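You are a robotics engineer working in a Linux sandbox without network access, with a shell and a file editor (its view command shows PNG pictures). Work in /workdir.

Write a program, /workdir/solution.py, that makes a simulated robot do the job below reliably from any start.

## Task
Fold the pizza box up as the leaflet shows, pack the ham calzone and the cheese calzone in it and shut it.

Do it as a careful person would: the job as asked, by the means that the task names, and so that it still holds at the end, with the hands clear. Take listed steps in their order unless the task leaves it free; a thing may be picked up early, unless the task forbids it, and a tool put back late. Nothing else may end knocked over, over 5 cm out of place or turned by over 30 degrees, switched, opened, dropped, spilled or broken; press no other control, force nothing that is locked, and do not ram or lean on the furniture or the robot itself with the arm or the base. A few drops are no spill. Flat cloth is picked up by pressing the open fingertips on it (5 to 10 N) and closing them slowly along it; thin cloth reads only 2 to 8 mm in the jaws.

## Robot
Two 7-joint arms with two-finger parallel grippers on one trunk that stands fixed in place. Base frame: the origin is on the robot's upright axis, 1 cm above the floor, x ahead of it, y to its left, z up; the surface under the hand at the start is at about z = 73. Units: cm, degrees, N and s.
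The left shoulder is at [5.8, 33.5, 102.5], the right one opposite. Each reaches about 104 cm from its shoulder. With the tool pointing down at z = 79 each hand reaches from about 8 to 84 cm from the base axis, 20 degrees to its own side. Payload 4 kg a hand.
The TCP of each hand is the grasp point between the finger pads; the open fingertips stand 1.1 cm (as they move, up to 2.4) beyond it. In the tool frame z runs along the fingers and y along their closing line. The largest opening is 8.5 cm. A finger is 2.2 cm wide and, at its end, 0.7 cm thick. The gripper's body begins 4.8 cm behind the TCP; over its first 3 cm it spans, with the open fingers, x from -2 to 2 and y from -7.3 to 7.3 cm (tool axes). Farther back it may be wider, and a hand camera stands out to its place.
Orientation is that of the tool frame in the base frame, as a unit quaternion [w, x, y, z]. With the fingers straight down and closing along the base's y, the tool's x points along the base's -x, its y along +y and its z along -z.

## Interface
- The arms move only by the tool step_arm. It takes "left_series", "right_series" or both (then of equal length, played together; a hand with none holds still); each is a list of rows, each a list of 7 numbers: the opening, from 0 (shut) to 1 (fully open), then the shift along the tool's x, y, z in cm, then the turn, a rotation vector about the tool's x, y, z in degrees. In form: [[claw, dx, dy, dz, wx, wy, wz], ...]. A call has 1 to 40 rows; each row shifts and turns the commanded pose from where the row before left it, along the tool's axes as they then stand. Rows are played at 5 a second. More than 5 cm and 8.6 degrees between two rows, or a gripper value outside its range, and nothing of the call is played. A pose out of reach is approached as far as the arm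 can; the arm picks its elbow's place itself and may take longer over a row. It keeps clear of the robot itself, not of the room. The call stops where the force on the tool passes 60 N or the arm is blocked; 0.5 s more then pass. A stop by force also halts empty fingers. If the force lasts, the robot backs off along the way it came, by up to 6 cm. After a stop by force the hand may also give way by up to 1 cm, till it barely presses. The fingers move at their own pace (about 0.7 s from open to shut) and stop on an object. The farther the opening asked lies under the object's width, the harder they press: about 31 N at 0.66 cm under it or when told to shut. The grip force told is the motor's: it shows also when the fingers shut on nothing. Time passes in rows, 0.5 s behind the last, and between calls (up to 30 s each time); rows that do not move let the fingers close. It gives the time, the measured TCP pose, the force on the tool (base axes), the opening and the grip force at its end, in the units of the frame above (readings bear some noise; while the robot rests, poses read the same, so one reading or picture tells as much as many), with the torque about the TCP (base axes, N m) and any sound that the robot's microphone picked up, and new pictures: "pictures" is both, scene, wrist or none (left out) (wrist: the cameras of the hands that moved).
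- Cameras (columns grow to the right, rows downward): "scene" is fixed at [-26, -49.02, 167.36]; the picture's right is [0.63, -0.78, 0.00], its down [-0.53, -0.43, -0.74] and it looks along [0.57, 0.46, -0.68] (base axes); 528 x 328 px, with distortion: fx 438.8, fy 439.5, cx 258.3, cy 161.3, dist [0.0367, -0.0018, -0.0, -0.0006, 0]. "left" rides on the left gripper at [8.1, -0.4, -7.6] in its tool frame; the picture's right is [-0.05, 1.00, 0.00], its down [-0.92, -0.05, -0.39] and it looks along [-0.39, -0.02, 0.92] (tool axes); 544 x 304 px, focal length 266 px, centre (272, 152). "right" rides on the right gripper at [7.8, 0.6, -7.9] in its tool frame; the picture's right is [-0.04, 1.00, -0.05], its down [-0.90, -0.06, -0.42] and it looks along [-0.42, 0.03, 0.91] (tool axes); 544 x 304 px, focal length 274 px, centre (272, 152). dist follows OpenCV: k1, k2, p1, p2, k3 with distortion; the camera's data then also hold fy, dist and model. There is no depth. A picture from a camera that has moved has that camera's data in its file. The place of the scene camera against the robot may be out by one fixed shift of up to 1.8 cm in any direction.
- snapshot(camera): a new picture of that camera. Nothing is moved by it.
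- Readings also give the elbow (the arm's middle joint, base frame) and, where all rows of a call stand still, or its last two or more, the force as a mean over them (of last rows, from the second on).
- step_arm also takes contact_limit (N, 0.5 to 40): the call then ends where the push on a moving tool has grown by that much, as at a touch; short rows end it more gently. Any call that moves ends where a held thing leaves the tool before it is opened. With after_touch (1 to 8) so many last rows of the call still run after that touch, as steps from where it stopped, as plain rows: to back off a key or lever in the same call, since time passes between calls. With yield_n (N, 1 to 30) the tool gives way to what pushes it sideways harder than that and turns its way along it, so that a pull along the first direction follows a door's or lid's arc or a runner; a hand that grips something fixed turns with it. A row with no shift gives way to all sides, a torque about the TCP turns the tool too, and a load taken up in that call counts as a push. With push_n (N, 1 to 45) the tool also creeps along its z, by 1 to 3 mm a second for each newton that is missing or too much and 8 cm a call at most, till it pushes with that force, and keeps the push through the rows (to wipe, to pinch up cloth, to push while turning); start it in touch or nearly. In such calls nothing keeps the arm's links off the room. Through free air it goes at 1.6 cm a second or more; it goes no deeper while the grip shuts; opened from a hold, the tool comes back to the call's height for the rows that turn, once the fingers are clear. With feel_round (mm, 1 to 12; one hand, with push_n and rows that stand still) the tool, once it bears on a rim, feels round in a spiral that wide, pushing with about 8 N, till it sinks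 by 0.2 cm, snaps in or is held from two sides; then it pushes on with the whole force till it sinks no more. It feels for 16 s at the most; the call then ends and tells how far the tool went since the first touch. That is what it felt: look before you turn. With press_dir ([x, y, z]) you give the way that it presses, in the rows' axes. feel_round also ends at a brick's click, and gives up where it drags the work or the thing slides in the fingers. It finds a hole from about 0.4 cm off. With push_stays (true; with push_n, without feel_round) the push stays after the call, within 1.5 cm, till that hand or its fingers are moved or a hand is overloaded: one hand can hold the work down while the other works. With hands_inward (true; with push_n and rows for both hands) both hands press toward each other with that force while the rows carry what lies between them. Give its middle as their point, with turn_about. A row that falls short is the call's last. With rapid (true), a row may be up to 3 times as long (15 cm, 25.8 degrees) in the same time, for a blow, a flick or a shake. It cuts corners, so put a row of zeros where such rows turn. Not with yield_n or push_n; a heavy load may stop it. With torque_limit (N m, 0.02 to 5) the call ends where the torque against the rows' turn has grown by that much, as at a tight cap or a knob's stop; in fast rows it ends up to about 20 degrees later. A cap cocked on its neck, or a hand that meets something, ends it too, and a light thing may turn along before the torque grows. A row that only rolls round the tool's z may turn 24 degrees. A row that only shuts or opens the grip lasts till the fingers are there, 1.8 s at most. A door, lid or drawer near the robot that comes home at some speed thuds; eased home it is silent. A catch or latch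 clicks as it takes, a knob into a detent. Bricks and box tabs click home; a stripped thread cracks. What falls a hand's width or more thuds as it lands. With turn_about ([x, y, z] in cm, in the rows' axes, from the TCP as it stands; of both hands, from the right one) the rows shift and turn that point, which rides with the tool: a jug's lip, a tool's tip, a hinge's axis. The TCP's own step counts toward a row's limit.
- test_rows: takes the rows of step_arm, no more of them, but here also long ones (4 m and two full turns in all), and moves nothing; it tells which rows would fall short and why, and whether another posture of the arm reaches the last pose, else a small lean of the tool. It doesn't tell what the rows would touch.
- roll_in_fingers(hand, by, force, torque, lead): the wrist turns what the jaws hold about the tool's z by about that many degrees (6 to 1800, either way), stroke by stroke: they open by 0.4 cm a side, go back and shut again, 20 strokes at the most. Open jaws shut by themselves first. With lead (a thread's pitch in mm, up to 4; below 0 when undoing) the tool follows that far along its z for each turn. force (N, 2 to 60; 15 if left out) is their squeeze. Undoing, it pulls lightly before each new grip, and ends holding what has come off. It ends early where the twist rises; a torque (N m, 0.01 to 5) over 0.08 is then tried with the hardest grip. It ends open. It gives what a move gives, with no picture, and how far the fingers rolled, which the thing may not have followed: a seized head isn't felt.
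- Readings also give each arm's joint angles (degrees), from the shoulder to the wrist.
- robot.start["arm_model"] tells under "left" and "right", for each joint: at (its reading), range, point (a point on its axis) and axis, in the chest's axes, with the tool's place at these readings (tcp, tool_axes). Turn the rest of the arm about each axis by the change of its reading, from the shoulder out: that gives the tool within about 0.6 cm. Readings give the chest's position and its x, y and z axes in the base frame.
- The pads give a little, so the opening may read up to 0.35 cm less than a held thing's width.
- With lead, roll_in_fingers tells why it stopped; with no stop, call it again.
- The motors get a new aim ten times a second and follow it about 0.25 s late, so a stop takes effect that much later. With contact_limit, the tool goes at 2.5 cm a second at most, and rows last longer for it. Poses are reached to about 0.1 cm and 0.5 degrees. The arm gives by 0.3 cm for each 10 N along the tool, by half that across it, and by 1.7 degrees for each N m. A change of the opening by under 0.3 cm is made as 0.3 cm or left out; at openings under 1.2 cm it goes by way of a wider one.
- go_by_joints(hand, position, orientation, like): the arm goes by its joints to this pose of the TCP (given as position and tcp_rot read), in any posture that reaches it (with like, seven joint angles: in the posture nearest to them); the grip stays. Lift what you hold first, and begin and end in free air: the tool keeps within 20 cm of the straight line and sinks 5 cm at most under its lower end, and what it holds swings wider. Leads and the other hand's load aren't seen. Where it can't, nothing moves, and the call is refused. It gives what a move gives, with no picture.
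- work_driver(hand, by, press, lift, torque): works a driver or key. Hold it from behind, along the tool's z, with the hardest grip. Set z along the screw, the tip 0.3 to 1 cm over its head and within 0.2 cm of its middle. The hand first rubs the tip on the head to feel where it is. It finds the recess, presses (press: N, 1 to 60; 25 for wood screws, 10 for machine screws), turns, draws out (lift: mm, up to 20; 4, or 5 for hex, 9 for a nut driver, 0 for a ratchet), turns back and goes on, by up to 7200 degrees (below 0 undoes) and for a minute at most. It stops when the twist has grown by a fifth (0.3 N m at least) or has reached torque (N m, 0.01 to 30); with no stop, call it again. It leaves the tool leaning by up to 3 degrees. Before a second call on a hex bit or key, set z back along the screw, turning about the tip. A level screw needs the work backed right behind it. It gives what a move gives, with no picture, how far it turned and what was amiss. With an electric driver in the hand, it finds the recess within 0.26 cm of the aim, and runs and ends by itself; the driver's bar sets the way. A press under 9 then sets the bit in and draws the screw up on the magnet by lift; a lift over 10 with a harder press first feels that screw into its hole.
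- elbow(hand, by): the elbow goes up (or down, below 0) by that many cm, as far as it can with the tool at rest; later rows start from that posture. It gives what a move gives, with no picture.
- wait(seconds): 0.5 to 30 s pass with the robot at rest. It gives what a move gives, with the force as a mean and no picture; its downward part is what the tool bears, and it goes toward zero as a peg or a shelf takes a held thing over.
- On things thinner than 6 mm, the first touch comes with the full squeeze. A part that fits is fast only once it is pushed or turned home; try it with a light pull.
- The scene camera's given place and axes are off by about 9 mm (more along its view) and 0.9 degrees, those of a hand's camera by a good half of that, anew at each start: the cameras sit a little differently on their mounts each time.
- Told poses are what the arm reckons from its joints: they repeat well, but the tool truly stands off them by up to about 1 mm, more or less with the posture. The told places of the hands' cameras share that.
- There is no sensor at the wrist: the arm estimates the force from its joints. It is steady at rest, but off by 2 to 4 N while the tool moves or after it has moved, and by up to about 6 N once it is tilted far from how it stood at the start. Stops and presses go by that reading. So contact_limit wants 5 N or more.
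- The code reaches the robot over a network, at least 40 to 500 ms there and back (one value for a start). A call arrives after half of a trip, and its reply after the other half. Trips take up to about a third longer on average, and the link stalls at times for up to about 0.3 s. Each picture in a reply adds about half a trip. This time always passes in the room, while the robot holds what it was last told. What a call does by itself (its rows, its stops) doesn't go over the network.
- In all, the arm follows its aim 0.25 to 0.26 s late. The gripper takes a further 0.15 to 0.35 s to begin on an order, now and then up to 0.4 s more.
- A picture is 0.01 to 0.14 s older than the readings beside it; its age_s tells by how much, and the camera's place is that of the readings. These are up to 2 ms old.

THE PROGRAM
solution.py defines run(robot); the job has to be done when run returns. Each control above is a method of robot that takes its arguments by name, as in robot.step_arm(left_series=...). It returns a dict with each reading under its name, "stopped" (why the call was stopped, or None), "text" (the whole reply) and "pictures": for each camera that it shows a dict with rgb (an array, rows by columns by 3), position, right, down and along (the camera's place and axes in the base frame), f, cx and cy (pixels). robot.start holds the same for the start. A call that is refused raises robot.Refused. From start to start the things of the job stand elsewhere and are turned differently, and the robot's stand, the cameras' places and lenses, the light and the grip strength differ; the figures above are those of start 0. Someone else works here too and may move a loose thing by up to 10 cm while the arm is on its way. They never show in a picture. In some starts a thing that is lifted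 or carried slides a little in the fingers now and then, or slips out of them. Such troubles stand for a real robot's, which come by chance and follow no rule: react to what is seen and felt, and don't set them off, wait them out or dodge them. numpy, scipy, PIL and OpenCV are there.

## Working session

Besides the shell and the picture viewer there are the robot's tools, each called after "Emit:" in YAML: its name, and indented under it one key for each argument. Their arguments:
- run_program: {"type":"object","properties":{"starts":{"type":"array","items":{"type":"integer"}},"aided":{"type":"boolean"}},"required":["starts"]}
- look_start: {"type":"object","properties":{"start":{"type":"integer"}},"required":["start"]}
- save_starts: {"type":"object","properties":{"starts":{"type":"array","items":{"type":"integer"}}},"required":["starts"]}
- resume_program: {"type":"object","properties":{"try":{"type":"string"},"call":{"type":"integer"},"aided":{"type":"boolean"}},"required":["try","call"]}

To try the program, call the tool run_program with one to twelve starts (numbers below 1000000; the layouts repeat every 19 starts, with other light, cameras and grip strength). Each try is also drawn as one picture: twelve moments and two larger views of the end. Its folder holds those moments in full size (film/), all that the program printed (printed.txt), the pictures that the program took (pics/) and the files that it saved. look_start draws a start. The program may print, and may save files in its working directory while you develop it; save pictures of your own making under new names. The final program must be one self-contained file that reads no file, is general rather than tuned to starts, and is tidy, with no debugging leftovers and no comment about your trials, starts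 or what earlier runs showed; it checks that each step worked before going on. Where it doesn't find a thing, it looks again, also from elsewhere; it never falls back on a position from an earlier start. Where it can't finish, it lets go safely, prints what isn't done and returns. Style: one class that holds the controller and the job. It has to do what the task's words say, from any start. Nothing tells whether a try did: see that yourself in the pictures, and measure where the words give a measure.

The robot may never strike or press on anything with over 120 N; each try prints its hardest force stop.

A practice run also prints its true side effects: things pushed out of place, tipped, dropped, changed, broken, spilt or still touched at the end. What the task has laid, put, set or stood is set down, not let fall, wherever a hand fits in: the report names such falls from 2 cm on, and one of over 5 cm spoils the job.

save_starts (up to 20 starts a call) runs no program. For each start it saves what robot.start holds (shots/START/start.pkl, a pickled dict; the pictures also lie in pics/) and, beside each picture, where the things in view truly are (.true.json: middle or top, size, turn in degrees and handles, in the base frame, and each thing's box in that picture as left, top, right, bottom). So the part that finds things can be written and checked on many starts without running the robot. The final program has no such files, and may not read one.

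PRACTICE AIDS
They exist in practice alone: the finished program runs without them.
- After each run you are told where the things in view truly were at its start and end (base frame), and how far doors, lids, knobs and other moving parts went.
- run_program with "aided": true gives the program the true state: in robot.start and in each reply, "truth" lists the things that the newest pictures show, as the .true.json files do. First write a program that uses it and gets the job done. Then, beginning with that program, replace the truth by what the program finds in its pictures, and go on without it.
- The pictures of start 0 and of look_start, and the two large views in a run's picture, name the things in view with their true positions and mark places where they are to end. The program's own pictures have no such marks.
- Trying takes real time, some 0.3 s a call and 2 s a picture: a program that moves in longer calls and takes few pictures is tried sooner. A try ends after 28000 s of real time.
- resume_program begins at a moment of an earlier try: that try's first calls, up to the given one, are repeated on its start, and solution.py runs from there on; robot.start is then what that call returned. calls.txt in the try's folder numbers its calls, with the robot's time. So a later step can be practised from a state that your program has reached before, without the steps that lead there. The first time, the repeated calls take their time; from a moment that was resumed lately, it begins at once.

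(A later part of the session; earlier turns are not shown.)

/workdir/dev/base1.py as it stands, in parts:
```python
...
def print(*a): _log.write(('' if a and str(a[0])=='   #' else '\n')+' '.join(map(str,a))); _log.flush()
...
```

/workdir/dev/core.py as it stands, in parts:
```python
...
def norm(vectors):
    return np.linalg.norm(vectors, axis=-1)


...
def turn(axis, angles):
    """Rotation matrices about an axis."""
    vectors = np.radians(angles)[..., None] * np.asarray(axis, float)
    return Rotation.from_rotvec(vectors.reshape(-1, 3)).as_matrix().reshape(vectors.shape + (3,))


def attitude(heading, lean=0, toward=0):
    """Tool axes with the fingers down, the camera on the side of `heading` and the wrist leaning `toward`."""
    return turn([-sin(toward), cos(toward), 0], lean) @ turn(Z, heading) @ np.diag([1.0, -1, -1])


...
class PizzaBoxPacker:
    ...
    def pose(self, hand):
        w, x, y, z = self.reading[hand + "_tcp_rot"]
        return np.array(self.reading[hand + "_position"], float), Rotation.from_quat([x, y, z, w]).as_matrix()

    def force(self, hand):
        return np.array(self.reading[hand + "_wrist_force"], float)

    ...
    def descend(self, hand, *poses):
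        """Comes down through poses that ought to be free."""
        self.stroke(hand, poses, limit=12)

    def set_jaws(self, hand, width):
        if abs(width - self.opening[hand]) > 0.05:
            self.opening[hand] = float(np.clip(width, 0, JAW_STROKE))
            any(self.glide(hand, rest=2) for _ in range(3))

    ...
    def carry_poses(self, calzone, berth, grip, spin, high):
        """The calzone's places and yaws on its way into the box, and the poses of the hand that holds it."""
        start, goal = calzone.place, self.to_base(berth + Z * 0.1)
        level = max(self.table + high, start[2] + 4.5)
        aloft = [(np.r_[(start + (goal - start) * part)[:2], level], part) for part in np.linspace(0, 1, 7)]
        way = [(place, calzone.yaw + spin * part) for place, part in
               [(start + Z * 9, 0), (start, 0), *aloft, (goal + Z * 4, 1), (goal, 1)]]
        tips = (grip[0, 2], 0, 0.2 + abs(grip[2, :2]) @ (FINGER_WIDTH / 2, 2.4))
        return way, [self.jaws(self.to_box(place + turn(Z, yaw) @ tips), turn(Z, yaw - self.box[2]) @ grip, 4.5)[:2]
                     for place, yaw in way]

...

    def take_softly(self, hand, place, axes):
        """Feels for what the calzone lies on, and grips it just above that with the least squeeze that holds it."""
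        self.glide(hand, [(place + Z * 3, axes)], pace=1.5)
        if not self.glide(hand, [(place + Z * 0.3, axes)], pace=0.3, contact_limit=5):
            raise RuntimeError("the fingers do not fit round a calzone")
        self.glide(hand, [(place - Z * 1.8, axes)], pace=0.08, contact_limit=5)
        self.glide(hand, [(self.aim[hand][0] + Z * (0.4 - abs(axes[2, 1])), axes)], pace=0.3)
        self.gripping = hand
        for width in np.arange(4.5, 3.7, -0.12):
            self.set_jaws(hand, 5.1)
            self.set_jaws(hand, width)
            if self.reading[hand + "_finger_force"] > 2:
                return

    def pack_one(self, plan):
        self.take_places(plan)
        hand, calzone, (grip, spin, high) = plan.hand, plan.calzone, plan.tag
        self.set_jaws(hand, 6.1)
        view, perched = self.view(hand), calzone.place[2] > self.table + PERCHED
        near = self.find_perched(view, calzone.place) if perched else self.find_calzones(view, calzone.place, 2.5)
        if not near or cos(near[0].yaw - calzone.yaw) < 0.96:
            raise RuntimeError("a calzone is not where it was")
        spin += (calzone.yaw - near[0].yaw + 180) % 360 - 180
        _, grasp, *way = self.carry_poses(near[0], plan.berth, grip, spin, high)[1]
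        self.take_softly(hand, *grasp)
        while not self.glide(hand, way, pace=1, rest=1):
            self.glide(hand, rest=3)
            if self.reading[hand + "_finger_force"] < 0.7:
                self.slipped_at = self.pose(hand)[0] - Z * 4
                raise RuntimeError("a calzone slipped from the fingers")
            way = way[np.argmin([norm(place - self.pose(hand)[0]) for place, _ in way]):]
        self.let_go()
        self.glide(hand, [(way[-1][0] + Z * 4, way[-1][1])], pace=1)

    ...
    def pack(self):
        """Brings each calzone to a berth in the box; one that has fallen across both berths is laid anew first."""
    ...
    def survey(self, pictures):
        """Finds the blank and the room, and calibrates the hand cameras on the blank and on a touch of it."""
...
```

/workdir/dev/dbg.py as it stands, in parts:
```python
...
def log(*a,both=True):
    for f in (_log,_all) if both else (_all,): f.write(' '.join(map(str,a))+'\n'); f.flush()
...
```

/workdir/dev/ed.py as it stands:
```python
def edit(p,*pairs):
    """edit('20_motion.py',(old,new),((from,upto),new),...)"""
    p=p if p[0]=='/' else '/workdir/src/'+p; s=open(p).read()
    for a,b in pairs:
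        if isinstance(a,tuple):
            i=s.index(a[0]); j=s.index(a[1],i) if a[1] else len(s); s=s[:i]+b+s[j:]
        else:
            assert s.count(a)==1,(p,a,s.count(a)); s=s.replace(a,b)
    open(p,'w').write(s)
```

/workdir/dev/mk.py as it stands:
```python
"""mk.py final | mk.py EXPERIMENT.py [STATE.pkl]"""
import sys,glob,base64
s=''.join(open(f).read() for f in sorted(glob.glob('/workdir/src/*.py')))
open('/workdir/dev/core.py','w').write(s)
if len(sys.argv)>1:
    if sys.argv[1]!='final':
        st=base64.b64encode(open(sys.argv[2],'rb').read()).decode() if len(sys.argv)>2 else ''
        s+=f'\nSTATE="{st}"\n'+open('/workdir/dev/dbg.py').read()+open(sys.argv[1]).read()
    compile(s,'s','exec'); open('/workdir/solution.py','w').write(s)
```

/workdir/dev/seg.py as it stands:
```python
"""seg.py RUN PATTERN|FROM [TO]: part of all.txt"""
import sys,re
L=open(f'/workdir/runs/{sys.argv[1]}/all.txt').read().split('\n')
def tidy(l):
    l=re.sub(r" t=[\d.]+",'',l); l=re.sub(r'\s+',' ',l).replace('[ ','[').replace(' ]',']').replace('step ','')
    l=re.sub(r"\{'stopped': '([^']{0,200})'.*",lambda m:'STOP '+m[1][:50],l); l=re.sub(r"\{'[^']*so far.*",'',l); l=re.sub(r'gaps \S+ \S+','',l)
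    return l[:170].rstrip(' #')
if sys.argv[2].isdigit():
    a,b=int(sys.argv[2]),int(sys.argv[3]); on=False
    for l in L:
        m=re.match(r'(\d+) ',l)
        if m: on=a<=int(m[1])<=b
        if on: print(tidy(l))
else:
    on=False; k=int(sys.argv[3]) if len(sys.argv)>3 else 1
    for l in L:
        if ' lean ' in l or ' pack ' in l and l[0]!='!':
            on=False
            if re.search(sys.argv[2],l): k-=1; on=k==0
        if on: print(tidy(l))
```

```bash
cd /workdir && cut -c1-600 runs/075_start29/log.txt; ls runs/075_start29/pics | tail -5
```

```text
{'name': 'ham calzone', 'centre': [65.9, -8.0, 75.9], 'size': [10.4, 4.8, 2.5], 'yaw': -34.0, 'tilt': 0, 'foot_top_z': [74.6, 77.1]} {'name': 'baking board', 'centre': [70.3, -9.8, 74.1], 'size': [13.0, 18.3, 1.1], 'yaw': -98.0, 'tilt': 0, 'foot_top_z': [73.5, 74.6]}
board 74.55999999999999 [-0.5 -0.3 -0.4]
z 0.08 1: 2.41 (z 0.07 mv -0.56) -1: 2.37 (z 0.04 mv 0.50)
z 0.16 1: 2.41 (z 0.19 mv -0.58) -1: 2.34 (z 0.12 mv 0.58)
z 0.25 1: 2.44 (z 0.27 mv -0.64) -1: 2.39 (z 0.17 mv 0.64)
z 0.35 1: 2.42 (z 0.29 mv -0.64) -1: 2.33 (z 0.29 mv 0.72)
z 0.5 1: 2.36 (z 0.49 mv -0.72) -1: 2.41 (z 0.49 mv 0.86)
z 0.8 1: 2.15 (z 0.82 mv -0.67) -1: 2.25 (z 0.78 mv 0.94)
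z 1.2 1: 1.92 (z 1.25 mv -0.64) -1: 1.99 (z 1.23 mv 0.86)
z 1.7 1: 1.59 (z 1.71 mv -0.58) -1: 1.77 (z 1.72 mv 0.94)
025_right.png
097_right.json
097_right.png
098_scene.json
098_scene.png
```

```bash
cd /workdir && python3 dev/seg.py 074_start44 57 71 | cut -c1-150; echo; python3 dev/seg.py 074_start44 85 104 | cut -c1-150 | grep "che\|STOP"; echo; python3 dev/seg.py 074_start32 27 42 | cut -c1-150; grep "^G\| pack " runs/074_start34/log.txt | head -9 | cut -c1-200
```

```text
57 r[19.1 -21.4 4.7] F[1 -1 0] w6.09 g0
58 r[19.1 -21.3 2.] F[1 -1 2] w6.09 g0
59 r[19.1 -21.3 1.2] F[-2 0 2] w6.09 g0 # STOP stopped in row 13 (right hand): the force on the t
60 r[19.1 -21.3 1.6] F[0 -1 -1] w6.09 g0
61 r[19.1 -21.3 1.4] F[0 -1 0] w5.08 g0
62 r[19.1 -21.3 1.3] F[0 -1 0] w4.51 g1
63 r[19.1 -21.3 1.4] F[0 -1 0] w5.0 g0
64 r[19.1 -21.3 1.3] F[0 -1 1] w4.48 g2
65 r[19.1 -21.3 1.4] F[0 -1 0] w4.83 g0
66 r[19.1 -21.3 1.3] F[0 -1 1] w4.38 g3
67 r[19.1 -21.3 1.4] F[0 -1 0] w4.72 g0
68 r[19.2 -21.4 1.4] F[0 -2 2] w4.3 g4 # che[41.5 -10.4 77.2 56. 2.]
69 r[19.1 -21.4 2.8] F[-1 0 1] w4.17 g0 # che[41.3 -10.3 77.2 55. 0.] STOP stopped in row 3 (right hand): the held thing left
70 r[19.1 -21.4 2.7] F[1 -1 0] w4.17 g0 # che[41.1 -10.3 77.2 55. 0.]
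G3.5 touch -0.07 4.51/1.3 4.48/2.4 4.38/3.3 4.30/4.1 off[-0.2 0.1 -1.] up 4.17/0.0 z2.4 tilt0
71 r[2.9 0.3 0.7] F[-1 -1 1] w4.17 g0

87 l[19.1 -21.2 1.3] F[-1 0 2] w6.12 g0 # STOP stopped in row 14 (left hand): the force on the to
90 l[19.1 -21.2 1.3] F[0 1 -1] w4.48 g0 # STOP stopped in row 2 (left hand): the held thing left
95 l[19.1 -21.2 1.3] F[0 0 0] w4.38 g3 # STOP stopped in row 2 (left hand): the held thing left
102 l[19.1 -21.2 1.3] F[1 0 1] w4.09 g4 # che[41.2 -10.3 77.2 55. 2.]

27 r[23.1 18.1 1.1] F[0 -1 2] w6.08 g0 # STOP stopped in row 15 (right hand): the force on the t
28 r[23.1 18.1 1.5] F[0 -1 0] w6.08 g0
29 r[23.1 18.2 1.4] F[0 -1 0] w5.08 g0
30 r[23.1 18.2 1.4] F[0 -1 1] w4.43 g2 # STOP stopped in row 2 (right hand): the held thing left
31 r[23.1 18.2 1.4] F[0 -1 1] w4.43 g2
32 r[23.1 18.2 1.5] F[0 -1 0] w5.0 g0
33 r[23. 18.3 1.5] F[0 -1 3] w4.32 g4 # ham[70. -11.4 75.5 156. 1.]
34 r[23.1 18.2 1.4] F[0 0 0] w4.83 g0
35 r[23. 18.3 1.6] F[0 1 2] w4.4 g4
36 r[23.1 18.2 1.4] F[0 1 1] w4.75 g0
37 r[23.1 18.2 1.4] F[-1 1 0] w4.51 g0 # STOP stopped in row 2 (right hand): the held thing left
38 r[23.1 18.2 1.4] F[0 -1 0] w4.32 g6 # ham[70.2 -11.5 75.5 156. 0.]
39 r[23.1 18.1 2.6] F[0 0 -2] w4.08 g0 # STOP stopped in row 3 (right hand): the held thing left
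40 r[23.1 18.2 2.7] F[0 1 -1] w4.08 g0
G5.5 touch -0.13 4.43/1.8 4.32/3.6 4.40/3.8 4.32/6.3 off[0.2 0.1 -0.8] up 4.08/0.1 z2.2 tilt0
41 r[-2.9 0.6 6.] F[0 0 -3] w4.08 g0
42 r[-2.9 0.6 0.7] F[1 0 0] w4.08 g0
22 pack [75.1  2.4 74.3] 153 -2.9 l c5.2 l16 spin69 h5.7
G6.5 touch -0.14 4.51/1.6 4.45/1.6 4.35/3.0 4.32/3.0 4.16/4.4 4.19/4.6 4.06/6.6 off[-0.1 -0.1 -0.7] up 3.81/0.1 z2.2 tilt0
56 pack [75.2  2.1 74.3] 156 -2.9 l c5.1 l16 spin66 h5.7
G6.5 touch -0.14 4.51/2.1 4.45/1.5 4.42/3.4 4.29/4.3 4.19/4.4 4.19/4.4 4.06/5.4 4.00/6.6 off[-0.  -0.1 -0.8] up 3.78/0.1 z2.2 tilt0
92 pack [75.6  1.5 74.3] 156 -2.9 l c5.1 l16 spin66 h5.7
G6.5 touch -0.15 4.48/0.8 4.45/1.4 4.32/2.1 4.29/2.4 4.19/2.9 4.06/4.3 4.03/6.1 3.97/6.9 off[-0.1 -0.1 -0.9] up 3.97/7.0 z3.8 tilt2
128 pack [82.6  8.  74.3] 312 2.9 l c6.8 l27 spin90 h5.7
G6.5 touch -0.10 4.51/1.3 4.45/2.2 4.35/2.6 4.48/0.3 4.13/2.4 4.00/12.2 off[ 0.4  0.1 -0.6] up 3.87/0.2 z2.2 tilt1
158 pack [83.1  7.8 74.3] 312 2.9 l c6.8 l27 spin90 h5.7
```

```bash
cd /workdir/dev && cat > /tmp/e4.py <<'EOF'
from ed import edit
edit('70_job.py',(('    def take_softly','    def pack_one'),'''    def take_softly(self, hand, place, axes):
        """Sets the fingertips down beside the calzone, which is widest at its foot, and lifts it with the least squeeze."""
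        self.descend(hand, (place + Z * 3, axes))
        if not self.glide(hand, [(place + Z * 0.3, axes)], pace=0.3, contact_limit=5):
            raise RuntimeError("the fingers do not fit round a calzone")
        self.set_jaws(hand, 5.4)
        self.glide(hand, [(place - Z * 1.8, axes)], pace=0.08, contact_limit=5)
        self.gripping, place = hand, self.aim[hand][0] + Z * 0.12
        for width in (4.42, 4.36, 4.3, 4.2):
            self.set_jaws(hand, 5.4)
            self.glide(hand, [(place, axes)], pace=0.3)
            for slack in (0.64, 0.32, 0):
                self.set_jaws(hand, width + slack)
            any(self.glide(hand, [(place + Z * 0.8, axes)], pace=0.15, rest=3) for _ in range(3))
            if self.reading[hand + "_finger_force"] > 1.3:
                return
            self.glide(hand, [(place + Z * 0.2, axes)], pace=0.15, contact_limit=5)
        raise RuntimeError("the fingers get no hold of a calzone")

'''),
('tips = (grip[0, 2], 0, 0.2 +','tips = (np.clip(4 * grip[0, 2], -0.6, 0.6), 0, 0.2 +'))
EOF
PYTHONPATH=. python3 /tmp/e4.py; cd ..; python3 - <<'EOF'
import sys; sys.path.insert(0,'dev')
import os; os.system('python3 dev/mk.py')
from core import *
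g=attitude(0,16); print(g, 'low corner x offset', [(c, (g@[c,0,0])) for c in (-1.1,1.1)])
EOF
cat > dev/x2.py <<'EOF'
class X2(Shadow):
    def card_points(s,f): return np.vstack([super().card_points(f),(0,0,-30)])
    def st(s,h): r=s.reading; return f" {r[h+'_width']:.2f}/{r[h+'_finger_force']:.1f}"+'!'*bool(r['stopped'])
    def glide(s,h,*a,**k):
        ok=super().glide(h,*a,**k)
        if s.gripping and s.opening[h]<4.6: s.o+=s.st(h)+f"F{s.force(h)[2]-s.f0:.0f}"
        return ok
    def take_softly(s,h,place,axes):
        n=min(('ham calzone','cheese calzone'),key=lambda n:norm(s.robot.T[n]['centre']-place)); T=lambda:s.robot.T[n]; rng=np.random.default_rng(0)
        for k in range(REP):
            s.o=''; s.f0=s.force(h)[2]; c0=np.array(T()['centre'])
            try: super().take_softly(h,place+rng.normal(0,.12,3)*(1,1,0)*(k>0),axes)
            finally: log(s.o,f"off{(s.pose(h)[0]+2.2*axes[:,2]-T()['centre'])@turn(Z,T()['yaw'])} dz{T()['centre'][2]-c0[2]:.1f} tilt{T()['tilt']}")
            if k<REP-1:
                s.glide(h,[(s.aim[h][0]-Z*.7,axes)],pace=.3); s.gripping=None; s.set_jaws(h,6.1); place=place+(T()['centre']-c0)*(1,1,0)
REP=4
def main(robot):
    s=X2(robot); s.patience=1; s.survey(robot.start['pictures'])
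    s.pack()
EOF
python3 dev/mk.py dev/x2.py
```

```text
[[ 0.9612617   0.         -0.27563736]
 [ 0.         -1.          0.        ]
 [-0.27563736  0.         -0.9612617 ]] low corner x offset [(-1.1, array([-1.05738787,  0.        ,  0.30320109])), (1.1, array([ 1.05738787,  0.        , -0.30320109]))]
```

Emit:
run_program:
  starts: [44,34]
  aided: true

```text
start 44: the program ran to its end; ended at 248 s after 115 calls; force stops 0; side effects: calzone is still touched; picture: runs/076_start44/film.png
truly, at the start (base frame, cm): pizza box middle [43.0, 18.3, 75.0], turned -45.0 degrees; ham calzone middle [51.7, -8.1, 77.2], turned 126.0 degrees; pizza box inside top [43.1, 18.5, 75.2], turned -45.0 degrees; cheese calzone middle [41.5, -10.2, 77.2], turned 56.0 degrees; pizza box back wall middle [49.9, 25.3, 75.0], turned to -0.0 degrees (shut 90.0, open 0.0); baking board middle [46.7, -8.9, 75.4], turned -88.0 degrees; pizza box left back ear middle [43.0, 32.2, 75.0], turned to 0.0 degrees (shut 90.0, open 0.0); pizza box lid middle [56.5, 31.8, 75.0], turned to 0.0 degrees (shut 90.0, open 0.0); pizza box left side middle [36.0, 25.3, 75.0], turned to 0.0 degrees (shut 90.0, open 0.0); pizza box left lid wing middle [50.5, 38.3, 75.0], turned to 0.0 degrees (shut 90.0, open 0.0); pizza box right back ear middle [56.8, 18.3, 75.0], turned to 0.0 degrees (shut 90.0, open 0.0); pizza box right side middle [49.9, 11.4, 75.0], turned to 0.0 degrees (shut 90.0, open 0.0); pizza box right lid wing middle [62.9, 25.8, 75.0], turned to 0.0 degrees (shut 90.0, open 0.0); pizza box front wall middle [36.0, 11.4, 75.0], turned to -0.0 degrees (shut 90.0, open 0.0); pizza box lid flap middle [62.8, 38.1, 75.0], turned to 0.0 degrees (shut 90.0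, open 0.0); pizza box right front ear middle [42.8, 4.3, 75.0], turned to -0.0 degrees (shut 90.0, open 0.0)
truly, at the end (base frame, cm): pizza box middle [43.0, 18.3, 75.1], turned -45.0 degrees; ham calzone middle [51.7, -8.1, 77.2], turned 126.0 degrees; pizza box inside top [43.1, 18.5, 75.2], turned -45.0 degrees; cheese calzone middle [41.7, -10.2, 77.3], turned 56.0 degrees; baking board middle [46.7, -8.9, 75.4], turned -88.0 degrees; pizza box right front ear middle [42.8, 4.3, 75.1], turned to -0.0 degrees (shut 90.0, open 0.0); pizza box inner wall middle [32.5, 7.9, 75.0], turned to 0.0 degrees (shut 90.0, open 0.0); pizza box wall top middle [34.2, 9.6, 75.0], turned to 0.0 degrees (shut 90.0, open 0.0); pizza box front wall middle [36.0, 11.4, 75.0], turned to -0.0 degrees (shut 90.0, open 0.0); pizza box right side middle [49.9, 11.4, 75.1], turned to 0.0 degrees (shut 90.0, open 0.0); pizza box lid flap middle [62.8, 38.1, 75.0], turned to 0.0 degrees (shut 90.0, open 0.0); pizza box lid middle [56.5, 31.8, 75.0], turned to -0.0 degrees (shut 90.0, open 0.0); pizza box right lid wing middle [62.9, 25.8, 75.0], turned to 0.0 degrees (shut 90.0, open 0.0); pizza box left lid wing middle [50.5, 38.3, 75.0], turned to 0.0 degrees (shut 90.0, open 0.0); pizza box back wall middle [49.9, 25.3, 75.1], turned to -0.0 degrees (shut 90.0, open 0.0); pizza box right back ear middle [56.8, 18.3, 75.1], turned to 0.0 degrees (shut 90.0, open 0.0)
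truly, parts that move: pizza box back wall turns from 90 (shut) to 0 (open) degrees: -0 at the start, -0 to -0 on the way, -0 at the end; pizza box left back ear turns from 90 (shut) to 0 (open) degrees: 0 at the start, 0 to 0 on the way, 0 at the end; pizza box lid turns from 90 (shut) to 0 (open) degrees: 0 at the start, 0 to 0 on the way, -0 at the end; pizza box left side turns from 90 (shut) to 0 (open) degrees: 0 at the start, 0 to 0 on the way, 0 at the end; pizza box left lid wing turns from 90 (shut) to 0 (open) degrees: 0 at the start, 0 to 0 on the way, 0 at the end; pizza box right back ear turns from 90 (shut) to 0 (open) degrees: 0 at the start, 0 to 0 on the way, 0 at the end; pizza box right side turns from 90 (shut) to 0 (open) degrees: 0 at the start, 0 to 0 on the way, 0 at the end; pizza box right lid wing turns from 90 (shut) to 0 (open) degrees: 0 at the start, 0 to 0 on the way, 0 at the end

start 34: the program ran to its end; ended at 332 s after 159 calls; force stops 0; side effects: none; picture: runs/076_start34/film.png
truly, at the start (base frame, cm): pizza box middle [61.4, 24.6, 73.4], turned -48.0 degrees; ham calzone middle [75.0, 2.5, 75.5], turned 154.0 degrees; pizza box inside top [61.5, 24.7, 73.5], turned -48.0 degrees; cheese calzone middle [82.5, 7.9, 75.5], turned -48.0 degrees; pizza box left side middle [54.9, 32.0, 73.4], turned to 0.0 degrees (shut 90.0, open 0.0); pizza box left back ear middle [62.2, 38.4, 73.4], turned to 0.0 degrees (shut 90.0, open 0.0); pizza box left front ear middle [47.4, 25.3, 73.4], turned to -0.0 degrees (shut 90.0, open 0.0); pizza box back wall middle [68.7, 31.1, 73.4], turned to -0.0 degrees (shut 90.0, open 0.0); pizza box left lid wing middle [70.0, 44.1, 73.4], turned to 0.0 degrees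 (shut 90.0, open 0.0); pizza box front wall middle [54.0, 18.1, 73.4], turned to -0.0 degrees (shut 90.0, open 0.0); pizza box lid middle [75.7, 37.3, 73.4], turned to 0.0 degrees (shut 90.0, open 0.0); pizza box wall top middle [52.2, 16.4, 73.4], turned to -0.0 degrees (shut 90.0, open 0.0); pizza box inner wall middle [50.3, 14.8, 73.4], turned to -0.0 degrees (shut 90.0, open 0.0); pizza box right side middle [67.9, 17.3, 73.4], turned to 0.0 degrees (shut 90.0, open 0.0); pizza box right back ear middle [75.2, 23.8, 73.4], turned to 0.0 degrees (shut 90.0, open 0.0); pizza box right front ear middle [60.4, 10.6, 73.4], turned to -0.0 degrees (shut 90.0, open 0.0)
truly, at the end (base frame, cm): pizza box middle [61.4, 24.6, 73.4], turned -48.0 degrees; ham calzone middle [59.9, 27.0, 74.8], turned -139.0 degrees; pizza box inside top [61.5, 24.7, 73.5], turned -48.0 degrees; cheese calzone middle [63.7, 22.7, 74.8], turned 43.0 degrees; pizza box front wall middle [54.0, 18.1, 73.4], turned to 0.0 degrees (shut 90.0, open 0.0); pizza box wall top middle [52.2, 16.4, 73.4], turned to -0.0 degrees (shut 90.0, open 0.0); pizza box right side middle [67.9, 17.3, 73.4], turned to 0.0 degrees (shut 90.0, open 0.0); pizza box inner wall middle [50.3, 14.8, 73.4], turned to -0.0 degrees (shut 90.0, open 0.0); pizza box left side middle [54.9, 32.0, 73.4], turned to 0.0 degrees (shut 90.0, open 0.0); pizza box right front ear middle [60.4, 10.6, 73.4], turned to 0.0 degrees (shut 90.0, open 0.0); pizza box left front ear middle [47.4, 25.3, 73.4], turned to 0.0 degrees (shut 90.0, open 0.0); pizza box back wall middle [68.7, 31.1, 73.4], turned to 0.0 degrees (shut 90.0, open 0.0); pizza box right back ear middle [75.2, 23.8, 73.4], turned to 0.0 degrees (shut 90.0, open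 0.0); pizza box left back ear middle [62.2, 38.4, 73.4], turned to 0.0 degrees (shut 90.0, open 0.0); pizza box lid middle [75.7, 37.3, 73.4], turned to -0.0 degrees (shut 90.0, open 0.0); pizza box right lid wing middle [81.8, 30.9, 73.4], turned to -0.0 degrees (shut 90.0, open 0.0)
truly, parts that move: pizza box left side turns from 90 (shut) to 0 (open) degrees: 0 at the start, 0 to 0 on the way, 0 at the end; pizza box left back ear turns from 90 (shut) to 0 (open) degrees: 0 at the start, 0 to 0 on the way, 0 at the end; pizza box left front ear turns from 90 (shut) to 0 (open) degrees: -0 at the start, -0 to -0 on the way, 0 at the end; pizza box back wall turns from 90 (shut) to 0 (open) degrees: -0 at the start, -0 to -0 on the way, 0 at the end; pizza box left lid wing turns from 90 (shut) to 0 (open) degrees: 0 at the start, 0 to 0 on the way, 0 at the end; pizza box front wall turns from 90 (shut) to 0 (open) degrees: -0 at the start, -0 to -0 on the way, 0 at the end; pizza box lid turns from 90 (shut) to 0 (open) degrees: 0 at the start, 0 to 0 on the way, -0 at the end; pizza box wall top turns from 90 (shut) to 0 (open) degrees: -0 at the start, -0 to -0 on the way, -0 at the end
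```

```bash
cd /workdir && for s in 44 34; do echo "-- $s"; grep -v "changed by as\|survey\|touch_bl\|inspect" runs/076_start$s/log.txt | cut -c1-220 | tail -14; done
```

```text
-- 44
  track 13 0.80 moved[-0.2  0.8 -0.2] err[-0.7  0.3 -0.2]
22 pack [ 41.5 -10.4  75.8] 57 -2.9 r c3.1 l0 spin-12 h5.7
 4.48/1.9F1 4.48/1.7F-1 off[-0.2  0.  -1.3] dz0.7 tilt0
 4.44/0.0!F3 4.48/0.7F-0 4.48/0.7F-2 4.48/0.1F-1 4.44/1.0F1 4.41/1.0F-2 4.41/1.0F-0 4.38/1.1F2 4.38/1.0F-3 4.38/1.5F-1 4.55/0.2F1 4.27/0.1!F-1 4.27/0.7F-2 4.27/1.1F-2 4.27/0.2F-2 off[-0.3  0.1 -1.3] dz0.1 tilt0
!! 71 the fingers get no hold of a calzone < pack_one pack_one take_softly take_softly
78 pack [ 41.4 -10.5  75.8] 57 -2.9 r c3.0 l0 spin-12 h5.7
 4.48/0.7F-0 4.44/0.1F-3 4.44/0.1F-2 4.09/0.1!F0 4.41/0.3F-3 4.41/0.0F-2 4.41/0.3F-2 4.17/1.5F-0 4.17/1.0F-4 4.17/1.3F-2 4.55/0.0F-0 4.27/0.9!F-1 4.27/0.0F-2 4.27/0.3F-4 4.27/0.5F-2 off[-0.2  0.1 -1.3] dz0.1 tilt0
!! 114 the fingers get no hold of a calzone < pack_one pack_one take_softly take_softly
-- 34
22 pack [75.   2.4 74.3] 153 -2.9 l c5.2 l16 spin69 h5.7
 4.48/2.0F0 4.48/2.0F-1 off[-0.7 -0.  -1. ] dz0.8 tilt0
 4.48/2.0F-1 4.48/1.6F-3 off[-0.8 -0.  -0.9] dz0.7 tilt0
 4.45/1.4F1 4.45/1.1F-4 4.45/1.7F-1 4.45/2.1F0 4.45/2.1F-3 off[-0.7 -0.  -0.9] dz0.7 tilt2
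 4.45/2.5F0 4.45/1.9F-2 off[-0.6 -0.1 -0.9] dz0.7 tilt0
85 pack [82.5  7.8 74.3] 312 2.9 l c6.8 l27 spin90 h5.7
 4.45/2.2F3 4.45/1.8F0 off[ 0.5  0.1 -0.7] dz0.7 tilt1
 off[ 0.7 -0.   1.4] dz0.0 tilt0
!! 101 the fingers do not fit round a calzone < pack_one pack_one take_softly take_softly
107 pack [82.5  7.9 74.3] 312 2.9 l c6.4 l27 spin90 h5.7
 4.48/1.1F1 4.48/1.7F-2 off[ 0.6  0.  -0.7] dz0.7 tilt0
 4.45/2.3F0 4.45/1.7F-3 off[ 0.6  0.1 -0.8] dz0.8 tilt0
 4.48/2.4F0 4.45/1.7F-2 off[ 0.6  0.1 -0.7] dz0.7 tilt0
 4.45/2.0F1 4.45/1.8F-3 off[ 0.4  0.1 -0.7] dz0.7 tilt1
```

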